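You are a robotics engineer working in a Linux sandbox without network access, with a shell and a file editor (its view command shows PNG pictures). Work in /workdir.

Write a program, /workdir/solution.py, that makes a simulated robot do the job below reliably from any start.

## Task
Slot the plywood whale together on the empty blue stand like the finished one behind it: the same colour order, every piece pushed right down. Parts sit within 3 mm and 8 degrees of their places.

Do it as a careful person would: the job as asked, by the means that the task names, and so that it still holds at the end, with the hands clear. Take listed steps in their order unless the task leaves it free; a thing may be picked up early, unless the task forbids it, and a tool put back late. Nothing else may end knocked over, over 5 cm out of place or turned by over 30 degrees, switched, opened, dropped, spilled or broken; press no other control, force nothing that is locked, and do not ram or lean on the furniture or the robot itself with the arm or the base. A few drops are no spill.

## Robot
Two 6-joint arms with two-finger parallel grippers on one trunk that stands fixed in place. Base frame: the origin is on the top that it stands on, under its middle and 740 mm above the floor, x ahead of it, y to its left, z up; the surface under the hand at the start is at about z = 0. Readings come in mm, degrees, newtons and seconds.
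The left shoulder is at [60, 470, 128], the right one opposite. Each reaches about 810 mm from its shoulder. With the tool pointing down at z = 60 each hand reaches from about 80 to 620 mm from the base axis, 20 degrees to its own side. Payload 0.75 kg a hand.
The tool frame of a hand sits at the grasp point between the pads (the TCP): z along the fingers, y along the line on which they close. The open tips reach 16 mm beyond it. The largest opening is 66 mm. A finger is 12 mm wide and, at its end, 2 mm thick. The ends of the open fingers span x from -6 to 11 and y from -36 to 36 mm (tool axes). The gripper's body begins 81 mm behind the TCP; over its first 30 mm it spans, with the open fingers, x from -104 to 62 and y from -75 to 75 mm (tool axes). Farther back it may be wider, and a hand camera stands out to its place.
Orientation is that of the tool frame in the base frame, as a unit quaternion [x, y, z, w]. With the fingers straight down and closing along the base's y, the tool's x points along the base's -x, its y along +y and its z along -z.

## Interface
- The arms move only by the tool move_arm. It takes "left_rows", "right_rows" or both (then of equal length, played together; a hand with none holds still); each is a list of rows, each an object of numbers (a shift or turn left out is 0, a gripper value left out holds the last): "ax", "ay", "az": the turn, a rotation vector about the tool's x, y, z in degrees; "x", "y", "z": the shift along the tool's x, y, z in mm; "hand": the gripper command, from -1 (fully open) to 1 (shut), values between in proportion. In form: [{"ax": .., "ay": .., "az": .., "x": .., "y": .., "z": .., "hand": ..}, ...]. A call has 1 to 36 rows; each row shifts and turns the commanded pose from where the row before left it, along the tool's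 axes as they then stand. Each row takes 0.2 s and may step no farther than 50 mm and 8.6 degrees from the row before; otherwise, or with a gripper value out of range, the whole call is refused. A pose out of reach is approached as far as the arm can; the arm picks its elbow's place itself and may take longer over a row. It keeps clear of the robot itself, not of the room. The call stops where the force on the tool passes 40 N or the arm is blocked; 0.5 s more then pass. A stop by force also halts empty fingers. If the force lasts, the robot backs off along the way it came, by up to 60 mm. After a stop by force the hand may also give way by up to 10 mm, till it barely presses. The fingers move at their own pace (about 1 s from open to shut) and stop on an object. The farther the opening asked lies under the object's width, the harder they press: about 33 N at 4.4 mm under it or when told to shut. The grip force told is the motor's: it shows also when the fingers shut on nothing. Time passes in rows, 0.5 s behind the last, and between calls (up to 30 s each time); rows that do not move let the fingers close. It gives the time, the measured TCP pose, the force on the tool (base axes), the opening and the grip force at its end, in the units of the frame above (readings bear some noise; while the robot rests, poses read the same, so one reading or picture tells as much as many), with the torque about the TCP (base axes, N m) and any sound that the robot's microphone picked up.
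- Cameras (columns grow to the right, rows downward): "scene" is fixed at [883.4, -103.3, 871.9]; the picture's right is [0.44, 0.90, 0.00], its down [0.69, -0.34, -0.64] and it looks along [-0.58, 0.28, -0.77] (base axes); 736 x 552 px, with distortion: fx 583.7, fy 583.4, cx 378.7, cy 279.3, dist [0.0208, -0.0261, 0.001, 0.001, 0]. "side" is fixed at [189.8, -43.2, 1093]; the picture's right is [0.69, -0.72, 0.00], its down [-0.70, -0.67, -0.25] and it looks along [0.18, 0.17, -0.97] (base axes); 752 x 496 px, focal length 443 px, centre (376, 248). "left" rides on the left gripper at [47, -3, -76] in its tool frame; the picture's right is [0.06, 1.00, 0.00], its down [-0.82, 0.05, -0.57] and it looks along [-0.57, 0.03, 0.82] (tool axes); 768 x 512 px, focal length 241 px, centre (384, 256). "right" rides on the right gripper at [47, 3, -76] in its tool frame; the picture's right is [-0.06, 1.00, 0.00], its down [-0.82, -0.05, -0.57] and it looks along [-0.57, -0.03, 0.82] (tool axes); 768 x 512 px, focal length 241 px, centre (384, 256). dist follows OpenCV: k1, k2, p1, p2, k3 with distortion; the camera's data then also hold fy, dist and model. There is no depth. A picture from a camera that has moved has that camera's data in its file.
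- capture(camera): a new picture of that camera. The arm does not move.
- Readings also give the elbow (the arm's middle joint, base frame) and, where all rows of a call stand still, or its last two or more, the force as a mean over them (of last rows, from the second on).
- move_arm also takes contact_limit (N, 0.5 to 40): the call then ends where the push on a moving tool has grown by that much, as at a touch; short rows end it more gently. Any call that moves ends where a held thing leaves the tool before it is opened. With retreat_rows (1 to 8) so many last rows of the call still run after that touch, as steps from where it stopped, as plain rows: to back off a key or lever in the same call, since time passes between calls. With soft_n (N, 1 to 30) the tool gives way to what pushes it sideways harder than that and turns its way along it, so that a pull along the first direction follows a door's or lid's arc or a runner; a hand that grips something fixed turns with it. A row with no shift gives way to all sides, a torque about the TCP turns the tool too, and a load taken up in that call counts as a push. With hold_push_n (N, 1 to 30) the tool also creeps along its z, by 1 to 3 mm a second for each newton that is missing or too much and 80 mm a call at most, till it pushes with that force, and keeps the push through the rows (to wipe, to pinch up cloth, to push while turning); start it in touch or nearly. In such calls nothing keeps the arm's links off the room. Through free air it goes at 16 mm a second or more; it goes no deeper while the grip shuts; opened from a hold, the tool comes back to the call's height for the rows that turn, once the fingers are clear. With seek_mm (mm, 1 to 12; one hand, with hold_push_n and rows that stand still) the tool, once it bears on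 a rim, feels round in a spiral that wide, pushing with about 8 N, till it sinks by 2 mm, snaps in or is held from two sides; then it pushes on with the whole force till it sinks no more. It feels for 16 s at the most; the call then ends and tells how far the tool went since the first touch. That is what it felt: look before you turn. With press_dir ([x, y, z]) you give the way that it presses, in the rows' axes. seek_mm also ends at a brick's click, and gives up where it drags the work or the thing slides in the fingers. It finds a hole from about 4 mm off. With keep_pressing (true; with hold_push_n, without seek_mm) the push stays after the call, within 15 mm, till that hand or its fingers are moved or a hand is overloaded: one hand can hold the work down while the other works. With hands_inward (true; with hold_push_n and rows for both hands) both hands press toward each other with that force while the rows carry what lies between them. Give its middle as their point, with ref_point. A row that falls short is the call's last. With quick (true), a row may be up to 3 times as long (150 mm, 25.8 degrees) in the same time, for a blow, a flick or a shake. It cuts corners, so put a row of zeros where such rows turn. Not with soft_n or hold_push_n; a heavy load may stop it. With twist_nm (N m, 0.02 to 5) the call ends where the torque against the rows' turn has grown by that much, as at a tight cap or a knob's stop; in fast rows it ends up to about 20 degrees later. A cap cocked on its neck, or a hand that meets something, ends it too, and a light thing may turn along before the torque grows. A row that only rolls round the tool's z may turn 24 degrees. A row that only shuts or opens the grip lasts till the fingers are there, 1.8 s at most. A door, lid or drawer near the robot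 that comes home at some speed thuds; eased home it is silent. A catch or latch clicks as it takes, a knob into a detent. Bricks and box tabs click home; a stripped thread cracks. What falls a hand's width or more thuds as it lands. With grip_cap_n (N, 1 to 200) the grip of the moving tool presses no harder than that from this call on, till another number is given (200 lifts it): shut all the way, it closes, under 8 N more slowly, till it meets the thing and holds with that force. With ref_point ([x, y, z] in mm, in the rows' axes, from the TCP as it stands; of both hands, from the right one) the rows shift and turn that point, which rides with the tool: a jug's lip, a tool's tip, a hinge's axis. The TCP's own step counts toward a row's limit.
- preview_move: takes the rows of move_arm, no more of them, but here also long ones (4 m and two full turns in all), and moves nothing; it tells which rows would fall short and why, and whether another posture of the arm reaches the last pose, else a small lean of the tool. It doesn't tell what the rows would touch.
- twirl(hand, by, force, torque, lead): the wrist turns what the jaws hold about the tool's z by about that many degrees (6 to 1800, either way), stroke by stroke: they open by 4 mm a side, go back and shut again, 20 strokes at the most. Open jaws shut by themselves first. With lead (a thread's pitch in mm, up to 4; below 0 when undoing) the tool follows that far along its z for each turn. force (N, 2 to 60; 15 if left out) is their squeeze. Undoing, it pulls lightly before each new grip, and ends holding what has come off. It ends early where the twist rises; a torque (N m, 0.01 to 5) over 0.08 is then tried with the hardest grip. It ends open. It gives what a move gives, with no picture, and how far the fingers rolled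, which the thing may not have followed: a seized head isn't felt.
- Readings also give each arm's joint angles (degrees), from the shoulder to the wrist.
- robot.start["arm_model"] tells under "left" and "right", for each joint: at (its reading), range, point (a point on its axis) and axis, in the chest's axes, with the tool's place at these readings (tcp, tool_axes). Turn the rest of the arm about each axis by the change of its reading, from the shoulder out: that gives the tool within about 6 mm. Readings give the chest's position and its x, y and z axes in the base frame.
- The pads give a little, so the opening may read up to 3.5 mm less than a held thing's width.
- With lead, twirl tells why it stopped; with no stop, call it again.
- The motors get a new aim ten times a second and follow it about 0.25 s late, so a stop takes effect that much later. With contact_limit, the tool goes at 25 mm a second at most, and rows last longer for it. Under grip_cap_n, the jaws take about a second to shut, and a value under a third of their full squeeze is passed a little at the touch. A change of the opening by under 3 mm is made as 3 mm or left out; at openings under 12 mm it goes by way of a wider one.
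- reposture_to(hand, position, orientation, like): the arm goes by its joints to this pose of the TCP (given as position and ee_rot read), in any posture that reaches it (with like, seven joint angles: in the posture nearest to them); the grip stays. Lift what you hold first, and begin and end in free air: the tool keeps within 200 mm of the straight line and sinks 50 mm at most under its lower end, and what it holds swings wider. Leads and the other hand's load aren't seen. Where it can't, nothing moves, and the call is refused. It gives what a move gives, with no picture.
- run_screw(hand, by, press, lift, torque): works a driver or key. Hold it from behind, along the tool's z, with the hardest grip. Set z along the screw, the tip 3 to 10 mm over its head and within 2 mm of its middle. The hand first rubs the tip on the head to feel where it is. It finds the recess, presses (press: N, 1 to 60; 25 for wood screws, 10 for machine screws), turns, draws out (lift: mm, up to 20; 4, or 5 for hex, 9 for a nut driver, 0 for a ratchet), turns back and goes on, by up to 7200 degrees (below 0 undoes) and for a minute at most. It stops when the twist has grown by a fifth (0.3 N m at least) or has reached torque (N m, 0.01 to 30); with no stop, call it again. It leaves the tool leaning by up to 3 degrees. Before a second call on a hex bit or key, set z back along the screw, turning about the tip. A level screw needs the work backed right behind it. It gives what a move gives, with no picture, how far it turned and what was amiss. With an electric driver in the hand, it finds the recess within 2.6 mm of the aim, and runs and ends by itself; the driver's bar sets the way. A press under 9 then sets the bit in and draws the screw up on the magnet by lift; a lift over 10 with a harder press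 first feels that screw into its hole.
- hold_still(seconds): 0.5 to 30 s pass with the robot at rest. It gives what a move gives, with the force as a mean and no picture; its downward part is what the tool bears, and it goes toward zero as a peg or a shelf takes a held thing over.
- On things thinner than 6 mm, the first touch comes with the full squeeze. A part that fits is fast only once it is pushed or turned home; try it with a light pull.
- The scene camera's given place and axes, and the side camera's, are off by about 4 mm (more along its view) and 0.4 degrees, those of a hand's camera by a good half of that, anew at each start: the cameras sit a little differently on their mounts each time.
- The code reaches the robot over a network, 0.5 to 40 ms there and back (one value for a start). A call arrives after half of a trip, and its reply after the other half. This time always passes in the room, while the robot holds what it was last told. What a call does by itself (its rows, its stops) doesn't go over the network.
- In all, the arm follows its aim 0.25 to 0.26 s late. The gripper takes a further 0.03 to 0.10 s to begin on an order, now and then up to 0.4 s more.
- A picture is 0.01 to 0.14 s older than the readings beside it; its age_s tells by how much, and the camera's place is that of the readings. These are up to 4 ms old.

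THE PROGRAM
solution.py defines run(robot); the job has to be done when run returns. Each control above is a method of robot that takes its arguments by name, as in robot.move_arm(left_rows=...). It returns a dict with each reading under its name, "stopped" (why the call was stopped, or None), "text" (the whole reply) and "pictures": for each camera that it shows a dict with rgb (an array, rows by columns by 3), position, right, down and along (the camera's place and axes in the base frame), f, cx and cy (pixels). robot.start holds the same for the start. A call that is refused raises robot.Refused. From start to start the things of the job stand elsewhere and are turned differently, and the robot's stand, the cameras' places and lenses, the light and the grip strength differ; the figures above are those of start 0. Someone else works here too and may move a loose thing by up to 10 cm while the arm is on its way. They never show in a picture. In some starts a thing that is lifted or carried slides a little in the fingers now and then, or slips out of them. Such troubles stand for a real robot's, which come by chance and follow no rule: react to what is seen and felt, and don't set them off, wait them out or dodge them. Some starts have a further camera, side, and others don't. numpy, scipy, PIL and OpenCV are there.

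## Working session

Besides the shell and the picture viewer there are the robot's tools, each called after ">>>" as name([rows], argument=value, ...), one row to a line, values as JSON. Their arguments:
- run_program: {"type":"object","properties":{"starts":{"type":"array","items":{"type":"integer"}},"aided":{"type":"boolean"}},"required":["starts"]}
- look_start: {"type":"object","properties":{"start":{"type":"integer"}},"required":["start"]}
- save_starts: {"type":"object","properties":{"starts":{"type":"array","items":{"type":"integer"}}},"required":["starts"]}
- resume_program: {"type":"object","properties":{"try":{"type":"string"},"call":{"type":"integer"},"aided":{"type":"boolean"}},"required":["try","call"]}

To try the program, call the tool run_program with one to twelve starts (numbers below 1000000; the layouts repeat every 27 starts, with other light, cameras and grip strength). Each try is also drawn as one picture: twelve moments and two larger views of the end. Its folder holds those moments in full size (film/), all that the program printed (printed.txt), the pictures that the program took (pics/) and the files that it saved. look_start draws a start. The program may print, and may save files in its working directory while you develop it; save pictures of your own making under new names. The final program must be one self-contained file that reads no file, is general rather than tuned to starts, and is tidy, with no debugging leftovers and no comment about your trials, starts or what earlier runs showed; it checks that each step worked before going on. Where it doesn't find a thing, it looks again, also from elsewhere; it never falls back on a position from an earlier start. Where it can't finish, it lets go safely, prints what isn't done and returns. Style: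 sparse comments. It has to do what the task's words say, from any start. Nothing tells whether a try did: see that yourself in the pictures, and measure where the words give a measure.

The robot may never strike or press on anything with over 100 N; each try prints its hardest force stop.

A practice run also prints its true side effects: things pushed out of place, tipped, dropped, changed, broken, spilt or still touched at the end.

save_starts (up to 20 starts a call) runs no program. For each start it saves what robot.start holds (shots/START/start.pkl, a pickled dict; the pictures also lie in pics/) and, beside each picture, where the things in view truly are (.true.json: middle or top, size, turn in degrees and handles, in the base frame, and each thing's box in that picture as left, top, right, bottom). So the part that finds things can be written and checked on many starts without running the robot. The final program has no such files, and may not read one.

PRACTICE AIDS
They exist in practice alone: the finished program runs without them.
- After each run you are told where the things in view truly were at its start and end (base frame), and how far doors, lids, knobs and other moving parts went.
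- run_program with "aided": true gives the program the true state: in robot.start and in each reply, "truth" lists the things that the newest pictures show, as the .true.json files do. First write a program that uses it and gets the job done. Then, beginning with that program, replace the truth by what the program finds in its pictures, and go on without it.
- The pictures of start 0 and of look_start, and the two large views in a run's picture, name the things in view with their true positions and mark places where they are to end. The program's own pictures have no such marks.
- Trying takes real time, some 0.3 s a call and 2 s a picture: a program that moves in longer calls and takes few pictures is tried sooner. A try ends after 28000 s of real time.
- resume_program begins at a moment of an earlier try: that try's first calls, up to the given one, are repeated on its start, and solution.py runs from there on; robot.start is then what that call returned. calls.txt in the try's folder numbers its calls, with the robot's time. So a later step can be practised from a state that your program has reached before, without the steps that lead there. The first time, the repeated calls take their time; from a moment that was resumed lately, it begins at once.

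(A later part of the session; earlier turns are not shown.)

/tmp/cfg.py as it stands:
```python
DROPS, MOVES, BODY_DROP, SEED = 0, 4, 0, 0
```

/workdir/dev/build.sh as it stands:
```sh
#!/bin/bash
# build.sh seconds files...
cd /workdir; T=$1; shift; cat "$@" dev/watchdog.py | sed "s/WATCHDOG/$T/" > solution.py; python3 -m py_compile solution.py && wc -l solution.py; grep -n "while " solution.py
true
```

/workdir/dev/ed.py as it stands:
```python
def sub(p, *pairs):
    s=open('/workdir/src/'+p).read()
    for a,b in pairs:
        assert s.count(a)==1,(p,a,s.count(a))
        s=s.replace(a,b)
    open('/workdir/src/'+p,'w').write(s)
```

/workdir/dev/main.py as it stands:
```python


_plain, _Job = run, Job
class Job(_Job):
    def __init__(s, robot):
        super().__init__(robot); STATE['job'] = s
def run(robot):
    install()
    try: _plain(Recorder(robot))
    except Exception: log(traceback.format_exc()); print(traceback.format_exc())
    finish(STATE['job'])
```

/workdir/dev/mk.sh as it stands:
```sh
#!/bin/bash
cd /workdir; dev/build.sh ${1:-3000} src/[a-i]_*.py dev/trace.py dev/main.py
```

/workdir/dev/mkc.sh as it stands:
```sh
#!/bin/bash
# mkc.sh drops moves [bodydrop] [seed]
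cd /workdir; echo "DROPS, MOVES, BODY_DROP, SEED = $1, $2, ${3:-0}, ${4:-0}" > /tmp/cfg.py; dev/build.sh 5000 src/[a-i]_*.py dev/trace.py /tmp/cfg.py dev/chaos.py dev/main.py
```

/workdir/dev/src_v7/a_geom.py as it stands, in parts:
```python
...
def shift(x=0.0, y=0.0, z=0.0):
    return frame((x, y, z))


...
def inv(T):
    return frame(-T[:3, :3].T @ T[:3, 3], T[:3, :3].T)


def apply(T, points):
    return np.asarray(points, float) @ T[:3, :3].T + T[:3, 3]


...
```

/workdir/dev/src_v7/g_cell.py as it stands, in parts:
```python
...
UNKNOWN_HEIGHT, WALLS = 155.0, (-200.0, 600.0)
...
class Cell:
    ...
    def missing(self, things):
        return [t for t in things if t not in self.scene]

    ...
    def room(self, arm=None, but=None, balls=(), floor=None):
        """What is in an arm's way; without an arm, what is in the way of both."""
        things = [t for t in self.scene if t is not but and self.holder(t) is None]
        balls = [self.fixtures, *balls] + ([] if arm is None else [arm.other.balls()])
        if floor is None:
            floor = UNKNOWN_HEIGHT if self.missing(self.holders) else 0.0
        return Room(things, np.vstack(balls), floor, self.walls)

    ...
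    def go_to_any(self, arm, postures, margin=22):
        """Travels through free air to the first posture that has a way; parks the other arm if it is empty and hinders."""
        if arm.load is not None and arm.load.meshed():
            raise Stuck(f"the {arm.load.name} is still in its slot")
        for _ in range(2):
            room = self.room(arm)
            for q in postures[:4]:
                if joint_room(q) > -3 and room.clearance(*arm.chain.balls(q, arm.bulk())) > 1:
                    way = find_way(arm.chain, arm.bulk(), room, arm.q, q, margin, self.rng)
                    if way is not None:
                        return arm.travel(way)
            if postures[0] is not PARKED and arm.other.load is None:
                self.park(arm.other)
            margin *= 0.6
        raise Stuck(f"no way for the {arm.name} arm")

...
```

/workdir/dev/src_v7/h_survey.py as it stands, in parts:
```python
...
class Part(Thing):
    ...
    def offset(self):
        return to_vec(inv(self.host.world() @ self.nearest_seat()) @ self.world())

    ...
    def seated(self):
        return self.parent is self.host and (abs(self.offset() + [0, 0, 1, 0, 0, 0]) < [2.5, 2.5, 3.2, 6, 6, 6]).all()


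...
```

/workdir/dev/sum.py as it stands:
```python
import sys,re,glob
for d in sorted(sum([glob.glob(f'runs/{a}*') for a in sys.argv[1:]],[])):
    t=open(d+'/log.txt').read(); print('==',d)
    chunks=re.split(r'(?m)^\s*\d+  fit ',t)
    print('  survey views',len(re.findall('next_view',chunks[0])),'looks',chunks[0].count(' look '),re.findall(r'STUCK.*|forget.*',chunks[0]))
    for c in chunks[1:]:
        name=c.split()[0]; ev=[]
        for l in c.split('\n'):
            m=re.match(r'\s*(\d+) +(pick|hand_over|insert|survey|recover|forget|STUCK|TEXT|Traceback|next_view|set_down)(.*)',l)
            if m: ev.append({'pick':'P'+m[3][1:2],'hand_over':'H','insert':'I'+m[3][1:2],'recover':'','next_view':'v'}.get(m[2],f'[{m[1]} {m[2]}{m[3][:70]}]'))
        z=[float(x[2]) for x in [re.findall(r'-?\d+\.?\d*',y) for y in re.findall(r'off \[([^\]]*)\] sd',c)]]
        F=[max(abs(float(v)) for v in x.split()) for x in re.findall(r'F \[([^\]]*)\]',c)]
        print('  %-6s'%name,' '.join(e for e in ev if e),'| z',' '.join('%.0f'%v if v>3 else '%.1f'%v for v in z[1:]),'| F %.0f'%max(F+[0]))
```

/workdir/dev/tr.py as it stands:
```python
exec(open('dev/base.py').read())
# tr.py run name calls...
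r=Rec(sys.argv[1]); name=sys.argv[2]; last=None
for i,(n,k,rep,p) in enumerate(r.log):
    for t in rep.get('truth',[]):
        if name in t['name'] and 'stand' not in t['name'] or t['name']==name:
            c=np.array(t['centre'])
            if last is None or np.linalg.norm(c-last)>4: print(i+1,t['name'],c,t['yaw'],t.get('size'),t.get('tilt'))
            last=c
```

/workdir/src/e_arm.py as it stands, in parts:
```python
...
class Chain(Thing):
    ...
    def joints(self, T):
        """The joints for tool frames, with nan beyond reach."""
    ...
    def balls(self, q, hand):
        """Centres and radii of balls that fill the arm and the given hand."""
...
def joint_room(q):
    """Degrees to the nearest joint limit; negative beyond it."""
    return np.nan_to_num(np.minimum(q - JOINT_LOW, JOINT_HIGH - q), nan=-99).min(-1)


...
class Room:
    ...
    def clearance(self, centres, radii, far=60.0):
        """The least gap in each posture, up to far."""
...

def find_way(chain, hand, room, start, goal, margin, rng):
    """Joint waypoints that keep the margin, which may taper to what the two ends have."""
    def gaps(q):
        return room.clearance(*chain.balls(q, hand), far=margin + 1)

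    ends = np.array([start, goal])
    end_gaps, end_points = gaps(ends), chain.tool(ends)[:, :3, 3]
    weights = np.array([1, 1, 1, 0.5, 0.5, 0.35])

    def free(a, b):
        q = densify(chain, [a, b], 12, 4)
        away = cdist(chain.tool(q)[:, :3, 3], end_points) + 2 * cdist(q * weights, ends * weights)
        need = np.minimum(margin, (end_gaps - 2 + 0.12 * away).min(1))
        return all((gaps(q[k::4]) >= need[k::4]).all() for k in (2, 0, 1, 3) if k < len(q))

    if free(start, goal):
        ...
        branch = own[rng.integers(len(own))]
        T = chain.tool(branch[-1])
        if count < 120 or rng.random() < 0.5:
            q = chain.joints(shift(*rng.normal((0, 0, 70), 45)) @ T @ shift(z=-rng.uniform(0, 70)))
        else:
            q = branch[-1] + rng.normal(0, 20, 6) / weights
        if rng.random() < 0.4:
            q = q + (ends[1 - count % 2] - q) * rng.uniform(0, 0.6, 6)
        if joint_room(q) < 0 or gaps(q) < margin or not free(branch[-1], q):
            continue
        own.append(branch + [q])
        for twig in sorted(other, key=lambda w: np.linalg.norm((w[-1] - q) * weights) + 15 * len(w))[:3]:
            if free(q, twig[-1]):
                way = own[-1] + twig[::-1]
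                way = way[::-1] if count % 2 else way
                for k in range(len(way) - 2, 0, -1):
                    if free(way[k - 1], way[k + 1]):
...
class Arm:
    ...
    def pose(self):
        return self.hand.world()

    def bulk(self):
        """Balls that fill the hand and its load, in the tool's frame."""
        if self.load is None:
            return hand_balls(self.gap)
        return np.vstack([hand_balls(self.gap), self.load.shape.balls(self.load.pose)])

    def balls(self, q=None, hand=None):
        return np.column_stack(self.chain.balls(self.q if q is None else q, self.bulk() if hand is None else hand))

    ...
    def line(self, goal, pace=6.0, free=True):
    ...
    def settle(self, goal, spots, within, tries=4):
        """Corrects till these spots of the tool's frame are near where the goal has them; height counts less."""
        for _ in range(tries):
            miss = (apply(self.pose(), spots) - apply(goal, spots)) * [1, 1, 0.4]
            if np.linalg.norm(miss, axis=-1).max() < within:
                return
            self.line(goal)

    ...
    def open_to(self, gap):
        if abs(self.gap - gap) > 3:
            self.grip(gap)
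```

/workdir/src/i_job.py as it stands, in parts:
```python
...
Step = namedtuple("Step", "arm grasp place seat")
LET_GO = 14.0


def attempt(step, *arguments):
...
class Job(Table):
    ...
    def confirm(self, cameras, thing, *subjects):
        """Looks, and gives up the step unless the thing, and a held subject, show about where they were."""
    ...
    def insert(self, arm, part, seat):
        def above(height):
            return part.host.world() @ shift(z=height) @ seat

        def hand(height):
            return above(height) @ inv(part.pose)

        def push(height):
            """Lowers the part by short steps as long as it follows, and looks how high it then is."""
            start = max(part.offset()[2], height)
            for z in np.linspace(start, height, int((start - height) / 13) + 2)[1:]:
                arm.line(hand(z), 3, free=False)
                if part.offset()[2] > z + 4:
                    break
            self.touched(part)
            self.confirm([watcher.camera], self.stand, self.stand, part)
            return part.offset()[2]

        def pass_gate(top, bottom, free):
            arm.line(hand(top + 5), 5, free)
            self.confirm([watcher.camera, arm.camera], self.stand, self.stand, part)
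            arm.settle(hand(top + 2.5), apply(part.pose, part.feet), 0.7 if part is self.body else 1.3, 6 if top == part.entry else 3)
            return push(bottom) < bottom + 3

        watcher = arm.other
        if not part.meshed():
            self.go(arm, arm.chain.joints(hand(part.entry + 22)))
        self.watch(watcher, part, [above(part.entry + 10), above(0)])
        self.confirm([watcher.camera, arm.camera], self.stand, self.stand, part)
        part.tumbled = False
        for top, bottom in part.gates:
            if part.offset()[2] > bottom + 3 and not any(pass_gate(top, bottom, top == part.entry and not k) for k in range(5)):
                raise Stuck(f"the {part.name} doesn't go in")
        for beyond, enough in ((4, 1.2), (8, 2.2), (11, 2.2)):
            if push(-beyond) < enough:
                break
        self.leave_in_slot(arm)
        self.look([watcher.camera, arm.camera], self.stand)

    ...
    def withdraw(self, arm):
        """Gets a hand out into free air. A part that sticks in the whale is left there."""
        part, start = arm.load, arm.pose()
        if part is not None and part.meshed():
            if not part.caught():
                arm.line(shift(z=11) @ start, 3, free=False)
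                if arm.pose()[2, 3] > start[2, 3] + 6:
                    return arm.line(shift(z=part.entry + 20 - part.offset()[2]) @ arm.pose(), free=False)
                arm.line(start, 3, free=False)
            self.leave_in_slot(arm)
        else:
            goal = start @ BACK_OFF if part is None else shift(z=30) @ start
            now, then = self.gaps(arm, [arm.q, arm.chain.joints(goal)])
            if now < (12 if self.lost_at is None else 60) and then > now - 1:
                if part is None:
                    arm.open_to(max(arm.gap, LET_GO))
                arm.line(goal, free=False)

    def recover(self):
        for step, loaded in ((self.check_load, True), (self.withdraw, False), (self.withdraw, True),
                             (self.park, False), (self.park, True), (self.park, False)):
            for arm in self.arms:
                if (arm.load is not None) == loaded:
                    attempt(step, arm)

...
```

```bash
cd /workdir; sed -n 148,215p runs/019_start13/log.txt | cut -c1-200; python3 dev/tr.py 019_start13 purple | tail -22;  ls runs/019_start13/ov | sed -n 20,50p
```

```text
 87   insert right purple rib
 88     > r 32 free miss [-1.1  0.8  0.2] [ 0.15  0.11 -0.18  0.    0.07  0.2 ] gap 4.8 F [ 0.  0. -0.] q [103   3 109 -50  81 112]
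 88    watch left purple rib
 88     grip 66.0
 89      gap 66.0 0.1
 90      > l 32 free miss [1.1 1.  0.5] [-0.17 -0.17  0.1  -0.13 -0.06  0.17] gap 66.0 F [ 2. -3. -0.] q [ 51  20 116 103  56 -13]
 92      sweep purple rib purple (50, 50) 0.63 [-11.   0.  17.  -0.  70.  -0.] 0.0s
 92      try purple rib 2 0.67 0.4s
 92     look le ri 0.7s chi 3 sta 0.85/882 pur 0.67/232
 92          purple rib off [ 0.76 -0.99 88.31 -0.03 -0.38 -0.45] sd [0.5 0.2 0.3 0.2 1.2 0.4] sup 0.67/232 in right hand [ 0.1  0.  -0.3  0.4  0.5  0.1] lean 0.0
 93     > r 5 free miss [-0.1 -0.2  0. ] [-0.06  0.01 -0.14  0.26  0.11 -0.45] gap 4.8 F [0. 0. 0.] q [103   4 111 -51  78 114]
 95     look le ri 0.3s chi 3 sta 0.84/899 pur 0.87/236
 95          purple rib off [ 0.01  0.23 69.94  0.44  0.77 -0.04] sd [0.4 0.2 0.3 0.2 0.7 0.4] sup 0.87/236 in right hand [ 1.   0.1 -0.4  0.5 -0.4  0.1] lean 0.0
 96     > r 5 push miss [-0.2  0.1 -1. ] [ 0.03  0.1   0.09 -0.04 -0.12  0.03] gap 4.8 F [-0.  1. -0.] q [102   5 112 -51  76 115]
 97      sweep stand blue (125, 125) 0.48 [  8.  -1.  -0.  -0.   0. -12.] 0.1s
 97      try stand 1 0.70 0.1s
 97     look le 0.4s chi 0 sta 0.70/244 pur 0.75/133
 97          purple rib off [ 1.01  0.26 57.44  0.19 -0.33  0.07] sd [0.6 0.7 0.4 0.6 0.9 0.7] sup 0.75/133 in right hand [ 1.   0.1 -0.8  0.6  0.   0. ] lean -0.1
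 98     > r 5 push miss [ 0.5 -0.4 -0.3] [-0.12 -0.1   0.11  0.07 -0.17 -0.1 ] gap 4.8 F [ 0. -1.  0.] q [102   7 114 -52  74 118]
100     look le ri 0.3s chi 2 sta 0.87/901 pur 0.81/170
100          purple rib off [ 0.77 -0.1  37.53 -0.1  -1.64  0.2 ] sd [0.5 0.2 0.3 0.2 0.7 0.5] sup 0.81/170 in right hand [ 1.6  0.1 -0.3  0.3  1.5 -0. ] lean -0.1
101     > r 5 push miss [2.8 0.1 3.7] [-0.18 -0.36  0.11 -0.78  0.22  0.06] gap 4.8 F [ 0. -3.  3.] q [103   8 115 -54  74 121]
102     > r 6 push miss [ 3.8  0.5 12.1] [-0.19 -1.32 -0.23 -1.02  0.91 -0.85] gap 5.0 F [-4. -4. 15.] q [103   8 116 -55  74 122]
103      sweep stand blue (125, 125) 0.46 [ 8.  3.  0. -0.  0. -9.] 0.1s
103      try stand 1 0.68 0.1s
103      sweep purple rib purple (50, 50) 0.72 [ 1.  0.  2.  0. -5.  0.] 0.0s
103      try purple rib 1 0.72 0.1s
103     look le 0.6s chi 4 sta 0.68/252 pur 0.71/98
103          purple rib off [-2.96 -0.94 32.84 -0.41  3.09  0.25] sd [0.6 0.7 0.3 0.7 0.8 0.8] sup 0.71/98 in right hand [ 1.5  0.1 -0.4  0.4  1.4 -0. ] lean -2.0
104     > r 3 push miss [-0.1  0.5 -0.4] [-0.    0.03  0.03 -0.05 -0.19  0.11] gap 4.8 F [-1.  2. -1.] q [102   7 114 -52  73 118]
106      sweep stand blue (125, 125) 0.55 [0. 0. 0. 0. 0. 0.] 0.2s
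106      try stand 1 0.58 0.2s
106     look le ri 0.7s chi 4 sta 0.58/911 pur 0.83/179
106          purple rib off [-2.46  0.   39.57  0.25  1.09 -0.02] sd [0.5 0.2 0.3 0.2 0.7 0.5] sup 0.83/179 in right hand [ 1.1  0.1 -0.9  0.8  0.3 -0.3] lean -1.9
107     > r 2 free miss [ 1.   0.2 -0.5] [-0.15  0.14 -0.05 -0.07 -0.02 -0.07] gap 4.8 F [-1.  4.  0.] q [101   7 115 -51  73 118]
108     > r 4 push miss [3.  0.3 5.3] [-0.18 -0.56  0.02 -0.81  0.26 -0.64] gap 4.8 F [-1. -0.  5.] q [101   7 115 -52  72 119]
109      sweep stand blue (125, 125) 0.46 [12.  3.  0.  0.  0.  0.] 0.1s
109      try stand 1 0.69 0.1s
109     look le 0.4s chi 3 sta 0.68/263 pur 0.76/96
109          purple rib off [-1.6   0.01 32.52  0.03 -0.72  0.37] sd [0.5 0.7 0.3 0.7 0.8 0.8] sup 0.76/96 in right hand [ 1.5  0.1 -0.4  0.9  1.6 -0.3] lean -1.7
110     > r 3 push miss [2.2 0.2 2.6] [-0.28 -0.41  0.09 -0.34 -0.15  0.16] gap 4.8 F [ 0. -0. -0.] q [102   6 115 -52  73 119]
112      sweep stand blue (125, 125) 0.56 [0. 0. 0. 0. 0. 0.] 0.2s
112      try stand 1 0.72 0.2s
112     look le ri 0.8s chi 5 sta 0.72/868 pur 0.78/185
112          purple rib off [-4.33  0.33 42.54 -0.65  1.42 -0.24] sd [0.6 0.2 0.3 0.2 0.9 0.4] sup 0.78/185 in right hand [ 1.2  0.1 -0.8  0.8  0.  -0.2] lean -1.5
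113     > r 3 free miss [ 1.5 -0.2  0.1] [-0.35  0.02 -0.2   0.32  0.05 -0.55] gap 4.8 F [-1.  4.  0.] q [101   7 114 -51  73 117]
114     > r 2 free miss [ 2.8 -1.  -1.4] [-0.37 -0.06  0.47 -0.33 -0.43  0.18] gap 4.8 F [-0.  2.  0.] q [101   6 115 -51  72 118]
115     > r 2 free miss [ 0.9 -0.4  0.1] [-0.2   0.01 -0.12  0.22  0.11 -0.23] gap 4.8 F [0. 2. 0.] q [101   7 114 -51  73 118]
116     > r 4 push miss [2.3 0.4 4.9] [ 0.02 -0.26 -0.12 -0.92  0.67 -0.31] gap 4.8 F [-2. -1.  6.] q [102   7 115 -52  72 119]
117      sweep stand blue (125, 125) 0.46 [  8.  -1.  -0.  -0.   0. -12.] 0.1s
117      try stand 1 0.69 0.1s
117      sweep purple rib purple (50, 50) 0.73 [ 3.  0.  4.  0. -5.  0.] 0.0s
117      try purple rib 1 0.72 0.1s
117     look le 0.6s chi 4 sta 0.69/246 pur 0.72/102
117          purple rib off [-1.74 -0.36 32.5   0.09 -1.81  0.5 ] sd [0.5 0.7 0.3 0.7 0.7 0.7] sup 0.72/102 in right hand [ 1.7  0.1 -0.8  0.8  1.9 -0.2] lean -0.5
118     > r 3 push miss [-0.2 -0.3 -0.4] [ 0.01 -0.12  0.17  0.05 -0.2   0.04] gap 4.8 F [ 1. -3.  1.] q [103   7 115 -53  74 120]
120     look le ri 0.2s chi 2 sta 0.80/921 pur 0.75/185
120          purple rib off [-0.31  0.17 38.83 -0.05  0.55  0.08] sd [0.5 0.2 0.3 0.2 0.8 0.5] sup 0.75/185 in right hand [ 1.8  0.1 -1.   0.8  1.1 -0.2] lean -0.4
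121     > r 5 push miss [-0.5  0.1  0.2] [ 0.15  0.01  0.04 -0.16  0.08  0.18] gap 4.8 F [-3.  3.  1.] q [103   8 115 -53  73 121]
122     > r 5 push miss [-0.4  0.1  0.6] [ 0.11 -0.09  0.07 -0.14  0.01  0.25] gap 4.8 F [ 0. -1.  0.] q [103   9 116 -54  72 123]
123      sweep stand blue (125, 125) 0.45 [ 8. -1. -0. -0.  0. -9.] 0.1s
123      try stand 1 0.69 0.1s
123     look le 0.4s chi 1 sta 0.69/266 pur 0.78/73
123          purple rib off [ 0.49 -0.39 20.27 -0.16  1.24 -0.11] sd [0.5 0.7 0.4 0.7 0.8 0.8] sup 0.78/73 in right hand [ 2.3  0.1 -0.9  0.9  0.4 -0.2] lean -0.8
124     > r 5 push miss [-0.   0.3  0.4] [ 0.03 -0.04  0.01 -0.12 -0.03  0.05] gap 4.8 F [-2.  3.  0.] q [102  10 117 -53  70 123]
125     > r 6 push miss [-0.2  1.   2.8] [ 0.18 -0.25 -0.04 -0.46  0.2   0.06] gap 4.8 F [-1. -3.  3.] q [102  11 118 -54  69 125]
126      sweep stand blue (125, 125) 0.44 [ 0.  4.  0. -0.  0. -6.] 0.1s
126      try stand 1 0.67 0.1s
1 purple whale rib [ 66. 151.  43.] -110.0 [6.0, 44.0, 70.0] 0
73 purple whale rib [ 66. 152.  63.] -110.0 [6.0, 44.0, 70.0] 1
74 purple whale rib [ 67. 152.  96.] -110.0 [6.0, 44.0, 70.0] 1
76 purple whale rib [158. -33. 340.] -175.0 [6.0, 44.0, 70.0] 12
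88 purple whale rib [ 160. -113.  165.] 94.0 [6.0, 44.0, 70.0] 0
93 purple whale rib [ 161. -114.  147.] 94.0 [6.0, 44.0, 70.0] 0
96 purple whale rib [ 162. -114.  134.] 95.0 [6.0, 44.0, 70.0] 1
98 purple whale rib [ 163. -114.  116.] 94.0 [6.0, 44.0, 70.0] 1
101 purple whale rib [ 166. -114.  111.] 94.0 [6.0, 44.0, 70.0] 2
104 purple whale rib [ 166. -113.  116.] 94.0 [6.0, 44.0, 70.0] 1
110 purple whale rib [ 167. -113.  120.] 94.0 [6.0, 44.0, 70.0] 1
113 purple whale rib [ 165. -113.  113.] 94.0 [6.0, 44.0, 70.0] 2
118 purple whale rib [ 163. -113.  117.] 94.0 [6.0, 44.0, 70.0] 1
121 purple whale rib [ 163. -113.  108.] 94.0 [6.0, 44.0, 70.0] 1
122 purple whale rib [ 163. -112.   98.] 94.0 [6.0, 44.0, 70.0] 1
124 purple whale rib [ 164. -112.   87.] 95.0 [6.0, 44.0, 70.0] 1
125 purple whale rib [ 164. -112.   77.] 95.0 [6.0, 44.0, 70.0] 1
055_right.jpg
057_right.jpg
062_left.jpg
062_right.jpg
066_left.jpg
066_scene.jpg
069_left.jpg
078_right.jpg
082_right.jpg
092_left.jpg
092_right.jpg
095_left.jpg
095_right.jpg
097_left.jpg
100_left.jpg
100_right.jpg
103_left.jpg
106_left.jpg
106_right.jpg
109_left.jpg
112_left.jpg
112_right.jpg
117_left.jpg
120_left.jpg
120_right.jpg
123_left.jpg
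126_left.jpg
131_left.jpg
131_right.jpg
135_right.jpg
135_scene.jpg
```

```bash
cd /workdir; cat > /tmp/e.py <<'EOF'
import sys; sys.path.insert(0,'dev')
from ed import sub
sub('e_arm.py',
('''def find_way(chain, hand, room, start, goal, margin, rng):
    """Joint waypoints that keep the margin, which may taper to what the two ends have."""
    def gaps(q):
        return room.clearance(*chain.balls(q, hand), far=margin + 1)
''','''def find_way(chain, hand, rooms, start, goal, margin, rng):
    """Joint waypoints that keep the margin in each room; it may taper to what the two ends have."""
    def gaps(q):
        return np.array([room.clearance(*chain.balls(q, hand), far=margin + 1) for room in rooms])
'''),
('''        need = np.minimum(margin, (end_gaps - 2 + 0.12 * away).min(1))
        return all((gaps(q[k::4]) >= need[k::4]).all() for k in (2, 0, 1, 3) if k < len(q))
''','''        need = np.minimum(margin, (end_gaps[:, None] - 2 + 0.12 * away).min(2))
        return all((gaps(q[k::4]) >= need[:, k::4]).all() for k in (2, 0, 1, 3) if k < len(q))
'''),
('gaps(q) < margin or','gaps(q).min() < margin or'))
sub('g_cell.py',
('''            room = self.room(arm)
            for q in postures[:4]:
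                if joint_room(q) > -3 and room.clearance(*arm.chain.balls(q, arm.bulk())) > 1:
                    way = find_way(arm.chain, arm.bulk(), room, arm.q, q, margin, self.rng)
''','''            rooms = [self.room(arm)] + ([self.room(arm, floor=0)] if self.missing(self.holders) else [])
            for q in postures[:4]:
                if joint_room(q) > -3 and rooms[0].clearance(*arm.chain.balls(q, arm.bulk())) > 1:
                    way = find_way(arm.chain, arm.bulk(), rooms, arm.q, q, margin, self.rng)
'''))
sub('h_survey.py',
('(abs(self.offset() + [0, 0, 1, 0, 0, 0]) < [2.5, 2.5, 3.2, 6, 6, 6]).all()','(abs(self.offset() + [0, 0, 2.4, 0, 0, 0]) < [2.5, 2.5, 4.6, 6, 6, 6]).all()'))
sub('i_job.py',
('''                if part is None:
                    arm.open_to(max(arm.gap, LET_GO))
                arm.line(goal, free=False)
''','''                if part is None:
                    arm.open_to(max(arm.gap, LET_GO))
                arm.line(goal, free=False)
            lowest = (arm.balls() @ [0, 0, 1, -1]).min()
            if self.lost_at is not None and lowest < UNKNOWN_HEIGHT:
                goal = shift(z=min(UNKNOWN_HEIGHT - lowest, 90)) @ arm.pose()
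                now, then = self.gaps(arm, [arm.q, arm.chain.joints(goal)])
                if then > min(now, 20) - 1:
                    arm.line(goal, free=False)
'''),
('''        def pass_gate(top, bottom, free):
            arm.line(hand(top + 5), 5, free)
            self.confirm([watcher.camera, arm.camera], self.stand, self.stand, part)
            arm.settle(hand(top + 2.5), apply(part.pose, part.feet), 0.7 if part is self.body else 1.3, 6 if top == part.entry else 3)
            return push(bottom) < bottom + 3
''','''        def pass_gate(top, bottom, tries):
            arm.line(hand(top + 5), 5, top == part.entry and not tries)
            self.confirm([watcher.camera, arm.camera], self.stand, self.stand, part)
            arm.settle(hand(top + 2.5, ASIDE[tries]), apply(part.pose, part.feet), 0.7 if part is self.body else 1.3, 6 if top == part.entry else 3)
            return push(bottom, ASIDE[tries]) < bottom + 3
'''),
('''not any(pass_gate(top, bottom, top == part.entry and not k) for k in range(5)):''','''not any(pass_gate(top, bottom, k) for k in range(len(ASIDE))):'''),
('''        def hand(height):
            return above(height) @ inv(part.pose)

        def push(height):''','''        def hand(height, aside=(0, 0)):
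            return above(height) @ shift(*aside) @ inv(part.pose)

        def push(height, aside=(0, 0)):'''),
('arm.line(hand(z), 3, free=False)','arm.line(hand(z, aside), 3, free=False)'),
('LET_GO = 14.0\n','LET_GO = 14.0\nASIDE = [(0, 0), (0, 0), (1.2, 0.9), (-1.2, -0.9), (1.2, -0.9), (-1.2, 0.9)]\n'))
EOF
python3 /tmp/e.py; cat dev/mock.py | head -120
```

```text
# kinematic dry run with still pictures; --blind: things come from the truth and looks do nothing
import sys,pickle,os,time
sys.path.insert(0,'/workdir/dev'); import tab
os.chdir('/workdir'); exec(open('solution.py').read())
class Mock:
    class Refused(Exception): pass
    def __init__(s,n):
        s.start=pickle.load(open(f'shots/{n}/start.pkl','rb')); s.truth=list(tab.truth(n).values()); s.r=dict(s.start); s.calls=0; s.rows=0; s.pics=0; s.r['stopped']=None
    def move_arm(s,**k):
        s.r=dict(s.r); s.calls+=1
        for h in ('left','right'):
            T=frame(s.r[h+'_position'],Rotation.from_quat(s.r[h+'_ee_rot']).as_matrix()); rows=k.get(h+'_rows') or []; assert len(rows)<=36
            for r in rows:
                v=np.array([r.get(a,0) for a in ('x','y','z','ax','ay','az')],float); assert np.linalg.norm(v[:3])<=50 and np.linalg.norm(v[3:])<=8.6,v
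                T=T@from_vec(v); s.rows+=1
                if 'hand' in r: s.r[h+'_finger_gap']=max(33*(1-r['hand']),4.5)
            s.r[h+'_position']=T[:3,3]; s.r[h+'_ee_rot']=Rotation.from_matrix(T[:3,:3]).as_quat(); s.r[h+"_joint angles"]=np.insert(Chain(np.array([60,470 if h=="left" else -470,128.])).joints(T),2,0)
        return s.r
    def reposture_to(s,hand,position,orientation,like):
        s.r=dict(s.r); s.r[hand+'_position']=position; s.r[hand+'_ee_rot']=orientation; s.r[hand+'_joint angles']=like; return s.r
    def hold_still(s,seconds): return s.r
    def capture(s,camera): s.pics+=1; return {'pictures':{camera:s.start['pictures'][camera]}}
def from_truth(job,*a,**k):
    if job.scene: return
    B=job.belief; blocks=list(job.blocks)
    for t in m.truth:
        n=t['name']; P=on_table(*t['centre'][:2],t['yaw'])
        x=job.stand if 'stand' in n else job.rail if 'rail' in n else blocks.pop() if 'block' in n else job.model if 'model' in n else None
        if x: B.put(x,None,P,ON_TABLE*2); job.scene+=[x]+(job.model_parts if x is job.model else [])
    body=next(t for t in m.truth if 'body' in t['name'])
    if job.rail not in job.scene: B.put(job.rail,None,on_table(*body['centre'][:2],body['yaw'])@shift(-16),ON_TABLE); job.scene.append(job.rail)
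    if job.model not in job.scene: B.put(job.model,None,on_table(0,-230,90) if job.stand.pose[0,3]>200 else on_table(440,0,90),ON_TABLE); job.scene+=[job.model]+job.model_parts
    print('mock missing',[x.name for x in job.missing(job.holders)],len(m.truth))
    for t in m.truth:
        n=t['name']; P=on_table(*t['centre'][:2],t['yaw'])
        part=next((p for p in job.parts if p.name.split()[0] in n and ('rib' in n)==('rib' in p.name)),None)
        if part is None: continue
        P=P@(shift(-16,0,8) if part is job.body else turn('z',-90)@shift(z=8))
        h=min([job.rail]+job.blocks,key=lambda x:np.linalg.norm(x.pose[:2,3]-P[:2,3]))
        B.put(part,h,inv(h.pose)@P,IN_GROOVE); job.scene.append(part)
    job.body.seats=[ON_STAND]
    for k,r in enumerate(job.ribs): r.assign(SLOTS[k+1],DEPTHS[k+1])
if '--blind' in sys.argv:
    class F:
        marks=[]; surprise=0
        def support(s,*a,**k): return 1.0,100
    def look(s,cams,*a): m.pics+=len(cams); return [],F()
    Job.look=look; Job.survey=from_truth; Arm.SAG=Arm.SAG*0; Arm.FRICTION=Arm.FRICTION*0; Arm.FRICTION_BY_LOAD=Arm.FRICTION_BY_LOAD*0
m=Mock(int(sys.argv[1])); os.makedirs('/tmp/m'+sys.argv[1],exist_ok=True); os.chdir('/tmp/m'+sys.argv[1]); open('log.txt','w'); t=time.time(); run(m); print('calls',m.calls,'rows',m.rows,'pics',m.pics,'time',time.time()-t)
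```

```bash
cd /workdir; dev/mk.sh 4000; for n in 0 13; do timeout 300 python3 dev/mock.py $n --blind | tail -3; done; dev/mkc.sh 2 0 0 1; timeout 250 python3 dev/mock.py 3 --blind | tail -5
```

```text
2024 solution.py
1566:    """Builds the whale: one hand holds a part while the other's camera watches it go in."""
The whale is finished.
real 20 cpu 25 calls 234
calls 234 rows 2663 pics 137 time 20.224793434143066
The whale is finished.
real 26 cpu 32 calls 259
calls 259 rows 2953 pics 141 time 25.886446714401245
2064 solution.py
1566:    """Builds the whale: one hand holds a part while the other's camera watches it go in."""
the right arm was stopped: staged drop
the left arm was stopped: staged drop
The whale is finished.
real 25 cpu 30 calls 264
calls 264 rows 3166 pics 139 time 24.95196270942688
```

>>> run_program(starts=[3,10], aided=true)

```text
start 3: the program ran to its end; ended at 1110 s after 488 calls; force stops 0; side effects: none; picture: runs/020_start3/film.png
truly, at the start (base frame, mm): blue whale stand middle [297.0, -10.0, 12.0], turned 74.0 degrees; whale body middle [137.0, 20.0, 78.0], turned 106.0 degrees; red whale rib middle [131.0, -244.0, 61.0], turned 115.0 degrees; orange whale rib middle [379.0, 226.0, 60.0], turned 90.0 degrees; yellow whale rib middle [379.0, 310.0, 58.0], turned 90.0 degrees; green whale rib middle [167.0, -320.0, 54.0], turned 115.0 degrees; blue whale rib middle [379.0, 184.0, 48.0], turned 90.0 degrees; purple whale rib middle [113.0, -206.0, 43.0], turned 115.0 degrees; whale tail middle [149.0, -282.0, 43.0], turned 115.0 degrees; whale spout middle [379.0, 268.0, 43.0], turned 90.0 degrees; grooved block middle [379.0, 247.0, 11.0], turned 90.0 degrees; grooved rail middle [141.0, 5.0, 11.0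], turned 106.0 degrees; grooved block middle [140.0, -263.0, 11.0], turned 115.0 degrees; finished whale model middle [-89.0, -228.0, 92.0], turned 121.0 degrees
truly, at the end (base frame, mm): blue whale stand middle [298.0, -11.0, 12.0], turned 74.0 degrees; whale body middle [300.0, -2.0, 78.0], turned 74.0 degrees; red whale rib middle [279.0, -74.0, 95.0], turned 74.0 degrees; orange whale rib middle [287.0, -47.0, 94.0], turned -107.0 degrees; yellow whale rib middle [294.0, -21.0, 92.0], turned 73.0 degrees; green whale rib middle [302.0, 6.0, 88.0], turned 78.0 degrees; blue whale rib middle [310.0, 33.0, 82.0], turned 74.0 degrees; purple whale rib middle [318.0, 60.0, 77.0], turned -106.0 degrees; whale tail middle [333.0, 114.0, 147.0], turned 74.0 degrees; whale spout middle [270.0, -103.0, 137.0], turned 74.0 degrees; grooved block middle [379.0, 247.0, 11.0], turned 89.0 degrees; grooved block middle [140.0, -262.0, 11.0], turned 115.0 degrees
the right arm was stopped: staged drop
the left arm was stopped: staged drop
The whale is finished.
real 1187 cpu 140 calls 488

start 10: the program ran to its end; ended at 1080 s after 487 calls; force stops 0; side effects: none; picture: runs/020_start10/film.png
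truly, at the start (base frame, mm): blue whale stand middle [128.0, 20.0, 12.0], turned 83.0 degrees; whale body middle [298.0, -25.0, 78.0], turned -89.0 degrees; red whale rib middle [54.0, 240.0, 61.0], turned -87.0 degrees; orange whale rib middle [119.0, -233.0, 60.0], turned -57.0 degrees; yellow whale rib middle [165.0, -303.0, 58.0], turned -57.0 degrees; green whale rib middle [50.0, 324.0, 54.0], turned -87.0 degrees; blue whale rib middle [96.0, -198.0, 48.0], turned -57.0 degrees; purple whale rib middle [56.0, 198.0, 43.0], turned -87.0 degrees; whale tail middle [52.0, 282.0, 43.0], turned -87.0 degrees; whale spout middle [142.0, -268.0, 43.0], turned -57.0 degrees; finished whale model middle [365.0, 300.0, 92.0], turned -66.0 degrees; grooved rail middle [298.0, -9.0, 11.0], turned -89.0 degrees; grooved block middle [130.0, -250.0, 11.0], turned -57.0 degrees; grooved block middle [53.0, 261.0, 11.0], turned -87.0 degrees
truly, at the end (base frame, mm): blue whale stand middle [128.0, 19.0, 12.0], turned 83.0 degrees; whale body middle [129.0, 28.0, 78.0], turned 83.0 degrees; red whale rib middle [120.0, -47.0, 95.0], turned 83.0 degrees; orange whale rib middle [124.0, -19.0, 94.0], turned 83.0 degrees; yellow whale rib middle [127.0, 9.0, 92.0], turned -97.0 degrees; green whale rib middle [130.0, 36.0, 88.0], turned -97.0 degrees; blue whale rib middle [133.0, 64.0, 82.0], turned 83.0 degrees; purple whale rib middle [137.0, 92.0, 77.0], turned -98.0 degrees; whale tail middle [144.0, 148.0, 147.0], turned -97.0 degrees; whale spout middle [116.0, -76.0, 137.0], turned -97.0 degrees; finished whale model middle [365.0, 300.0, 92.0], turned -66.0 degrees; grooved block middle [130.0, -251.0, 11.0], turned -57.0 degrees; grooved block middle [53.0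, 261.0, 11.0], turned -87.0 degrees
the right arm was stopped: staged drop
the left arm was stopped: staged drop
The whale is finished.
real 1158 cpu 108 calls 487
```

```bash
cd /workdir; python3 dev/sum.py 020; for s in 3 10; do echo == $s; grep -nE "CHAOS|fallen|STUCK|plan|noseat|drag|forget|w[0-9]+ " runs/020_start$s/log.txt | grep -v "w6 None" | grep -v "plan " | cut -c1-200; done
```

```text
== runs/020_start10
  survey views 0 looks 12 []
  body   Pr Ir | z 20 8 -0.2 -0.2 | F 9
  purple Pl Il | z 70 58 39 20 -0.4 -0.0 | F 4
  blue   Pr H Il | z 82 70 45 25 10 0.1 0.3 | F 11
  green  Pl Il | z 90 80 50 29 -1.2 -0.3 | F 4
  yellow Pr Ir | z 99 87 54 36 -3.2 -3.0 | F 9
  orange Pr Ir [255 STUCK the right arm was stopped: staged drop] [256 forget orange rib] [261 survey orange rib] v v v Pr Ir | z 103 92 56 38 -1.4 -1.4 | F 9
  red    Pl Il | z 101 95 58 42 -0.8 -0.6 | F 14
  spout  Pr Ir | z 42 31 23 8 -0.7 -0.7 | F 7
  tail   Pl Il [402 TEXT None clock: 864.9 | left_position: [84.5, 249.9, 195.6] | left_ee_rot] [403 STUCK the left arm was stopped: staged drop] [404 forget tail] [407 survey tail] v Pl H H Il | z 39 28 23 7 0.1 0.3 0.1 | F 7
== runs/020_start3
  survey views 0 looks 12 []
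  body   Pl Il | z 20 7 0.3 0.2 | F 10
  purple Pr H Il | z 69 58 39 19 -2.6 -1.1 | F 6
  blue   Pl Il | z 82 68 44 22 -3.4 -0.2 | F 5
  green  Pr Ir [163 TEXT None clock: 378.6 | left_position: [298.8, 448.9, 271.8] | left_ee_ro] [164 STUCK the right arm was stopped: staged drop] [165 forget green rib] [166 survey green rib] v Pr H Il | z 94 76 48 29 -3.4 -2.6 | F 12
  yellow Pl Il | z 102 86 52 36 -2.9 -2.3 | F 8
  orange Pl Il [277 TEXT None clock: 616.6 | left_position: [286.6, -10.9, 270.9] | left_ee_ro] [278 STUCK the left arm was stopped: staged drop] [279 forget orange rib] [283 survey orange rib] v v Pr H Il | z 102 90 54 38 -0.2 -0.1 | F 11
  red    Pr Ir | z 105 94 58 40 -0.7 -0.4 | F 6
  spout  Pl Il | z 44 30 21 3 -0.2 -0.2 | F 9
  tail   Pr H Il | z 42 28 23 8 -0.6 -0.2 -0.1 | F 5
== 3
1:  0  CHAOS {np.str_('green rib'): 27, np.str_('orange rib'): 32} []
131: 70    0.2s left 60@-18,51 w6 [146.   3. 323.   6.   1. -87.]  crowd 0.0
276:162     CHAOS drop green rib [199.1, -181.8, 268.5]
278:164     STUCK the right arm was stopped: staged drop
282:165    forget green rib
291:167     fallen green rib 0.0s [[ 260 -192  118]] 
296:168     fallen green rib 0.1s [[ 164 -152   14]] 
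308:171     fallen green rib 2.6s [] (array([ 168., -154.,   17.]), array([0.29, 0.13, 0.95]), array([-0.95, -0.1 ,  0.3 ]))
310:171    0.7s right 90@-0,46 w53 None  
330:182    0.2s left 30@16,72 w6 [309. -41. 285. -10.  10. 123.]  crowd inf
478:276     CHAOS drop orange rib [286.2, -9.9, 270.2]
480:278     STUCK the left arm was stopped: staged drop
484:279    forget orange rib
495:284     fallen orange rib 0.0s [[380 -72   4]] 
498:285     fallen orange rib 0.1s [[380 -72   4]] 
509:287     fallen orange rib 0.1s [[380 -72   4]] 
517:290     fallen orange rib 2.6s [] (array([384., -71.,   3.]), array([-0., -0.,  1.]), array([0.06, 1.  , 0.  ]))
519:290    0.6s right 90@-0,38 w58 None  
546:304    0.3s left 30@16,86 w6 [327.  60. 243.  -2.  36. 126.]  crowd 0.0
772:439    0.2s left 50@30,65 w6 [354. -32. 217.   2. -14.  99.]  crowd 0.0
== 10
1:  0  CHAOS {np.str_('orange rib'): 45, np.str_('tail'): 23} []
171:113    0.2s left 40@-17,60 w6 [162.  -9. 229.  -1. -14. -89.]  crowd 0.0
381:253     CHAOS drop orange rib [113.1, -21.6, 238.4]
382:255     STUCK the right arm was stopped: staged drop
386:256    forget orange rib
398:262     fallen orange rib 0.0s [] 
401:263     fallen orange rib 0.1s [] 
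406:265     fallen orange rib 0.1s [] 
413:268     fallen orange rib 0.1s [[204 -24  42]] 
419:270     fallen orange rib 2.8s [] (array([210., -26.,  37.]), array([-0.12, -0.99,  0.  ]), array([ 0.89, -0.11, -0.45]))
618:401     CHAOS drop tail [84.3, 249.8, 194.2]
620:403     STUCK the left arm was stopped: staged drop
624:404    forget tail
637:408     fallen tail 0.0s [[ 84 288   4]] 
642:409     fallen tail 0.1s [[ 76 288   4]] 
652:412     fallen tail 2.8s [] (array([ 68., 285.,  26.]), array([-0.02, -0.01,  1.  ]), array([-0.35,  0.94, -0.  ]))
654:412    0.5s left -90@-0,10 w34 None noseat 
675:424    0.3s right 70@-34,64 w6 [352.  28. 340. -10.   9.  64.] noseat crowd 0.0
699:439    0.3s left 30@0,53 w6 [160.  23. 244.  -7.   6. 101.]  crowd 0.0
```

View /workdir/runs/020_start3/film.png

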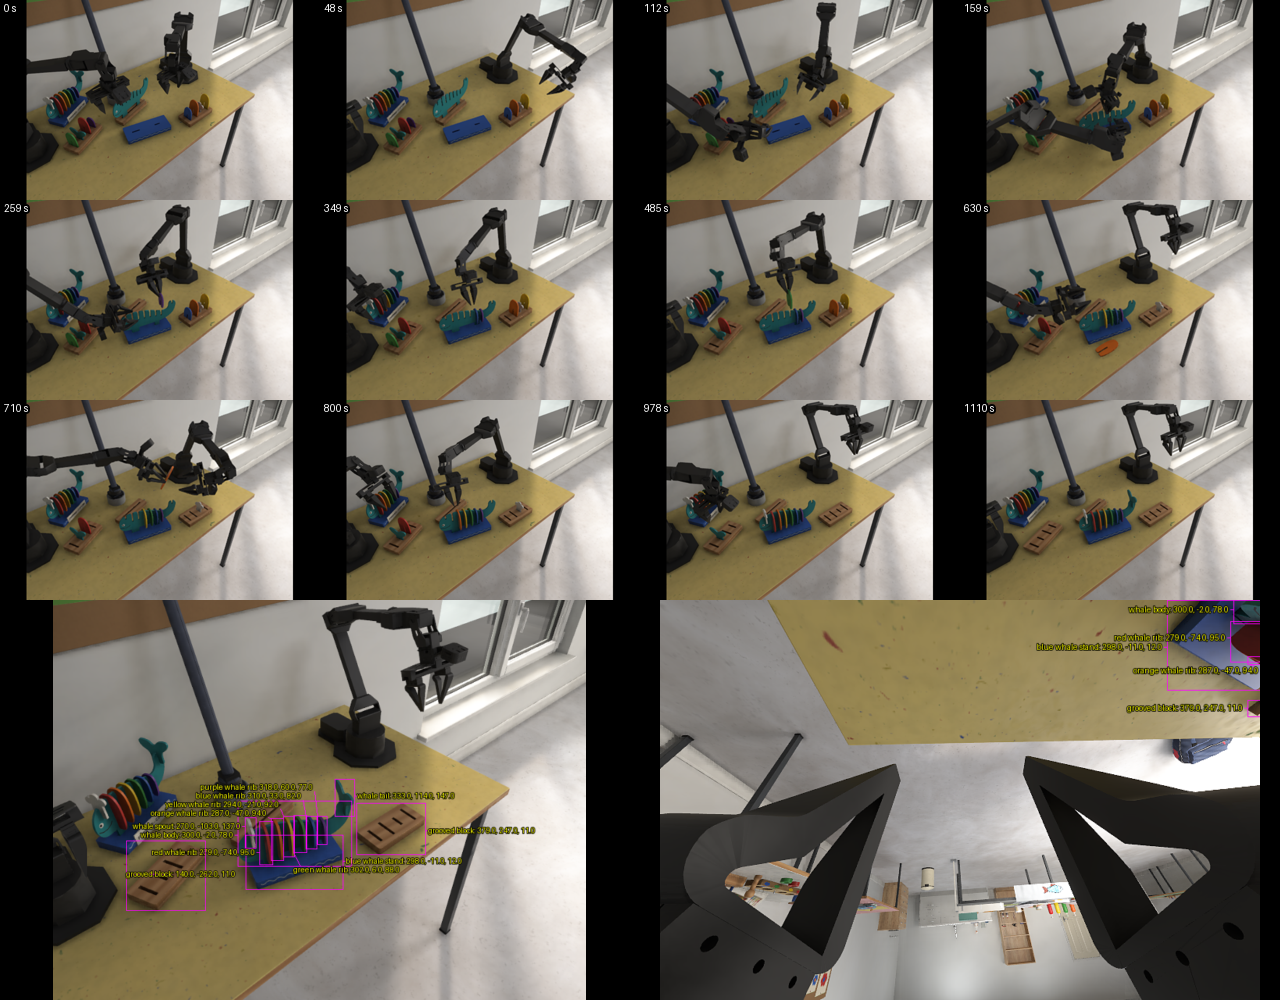

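```bash
cd /workdir; cp -r src dev/src_v8; dev/mk.sh 4000; timeout 300 python3 dev/mock.py 19 --blind | tail -2
```

```text
2024 solution.py
1566:    """Builds the whale: one hand holds a part while the other's camera watches it go in."""
real 33 cpu 39 calls 255
calls 255 rows 2922 pics 139 time 32.876219749450684
```

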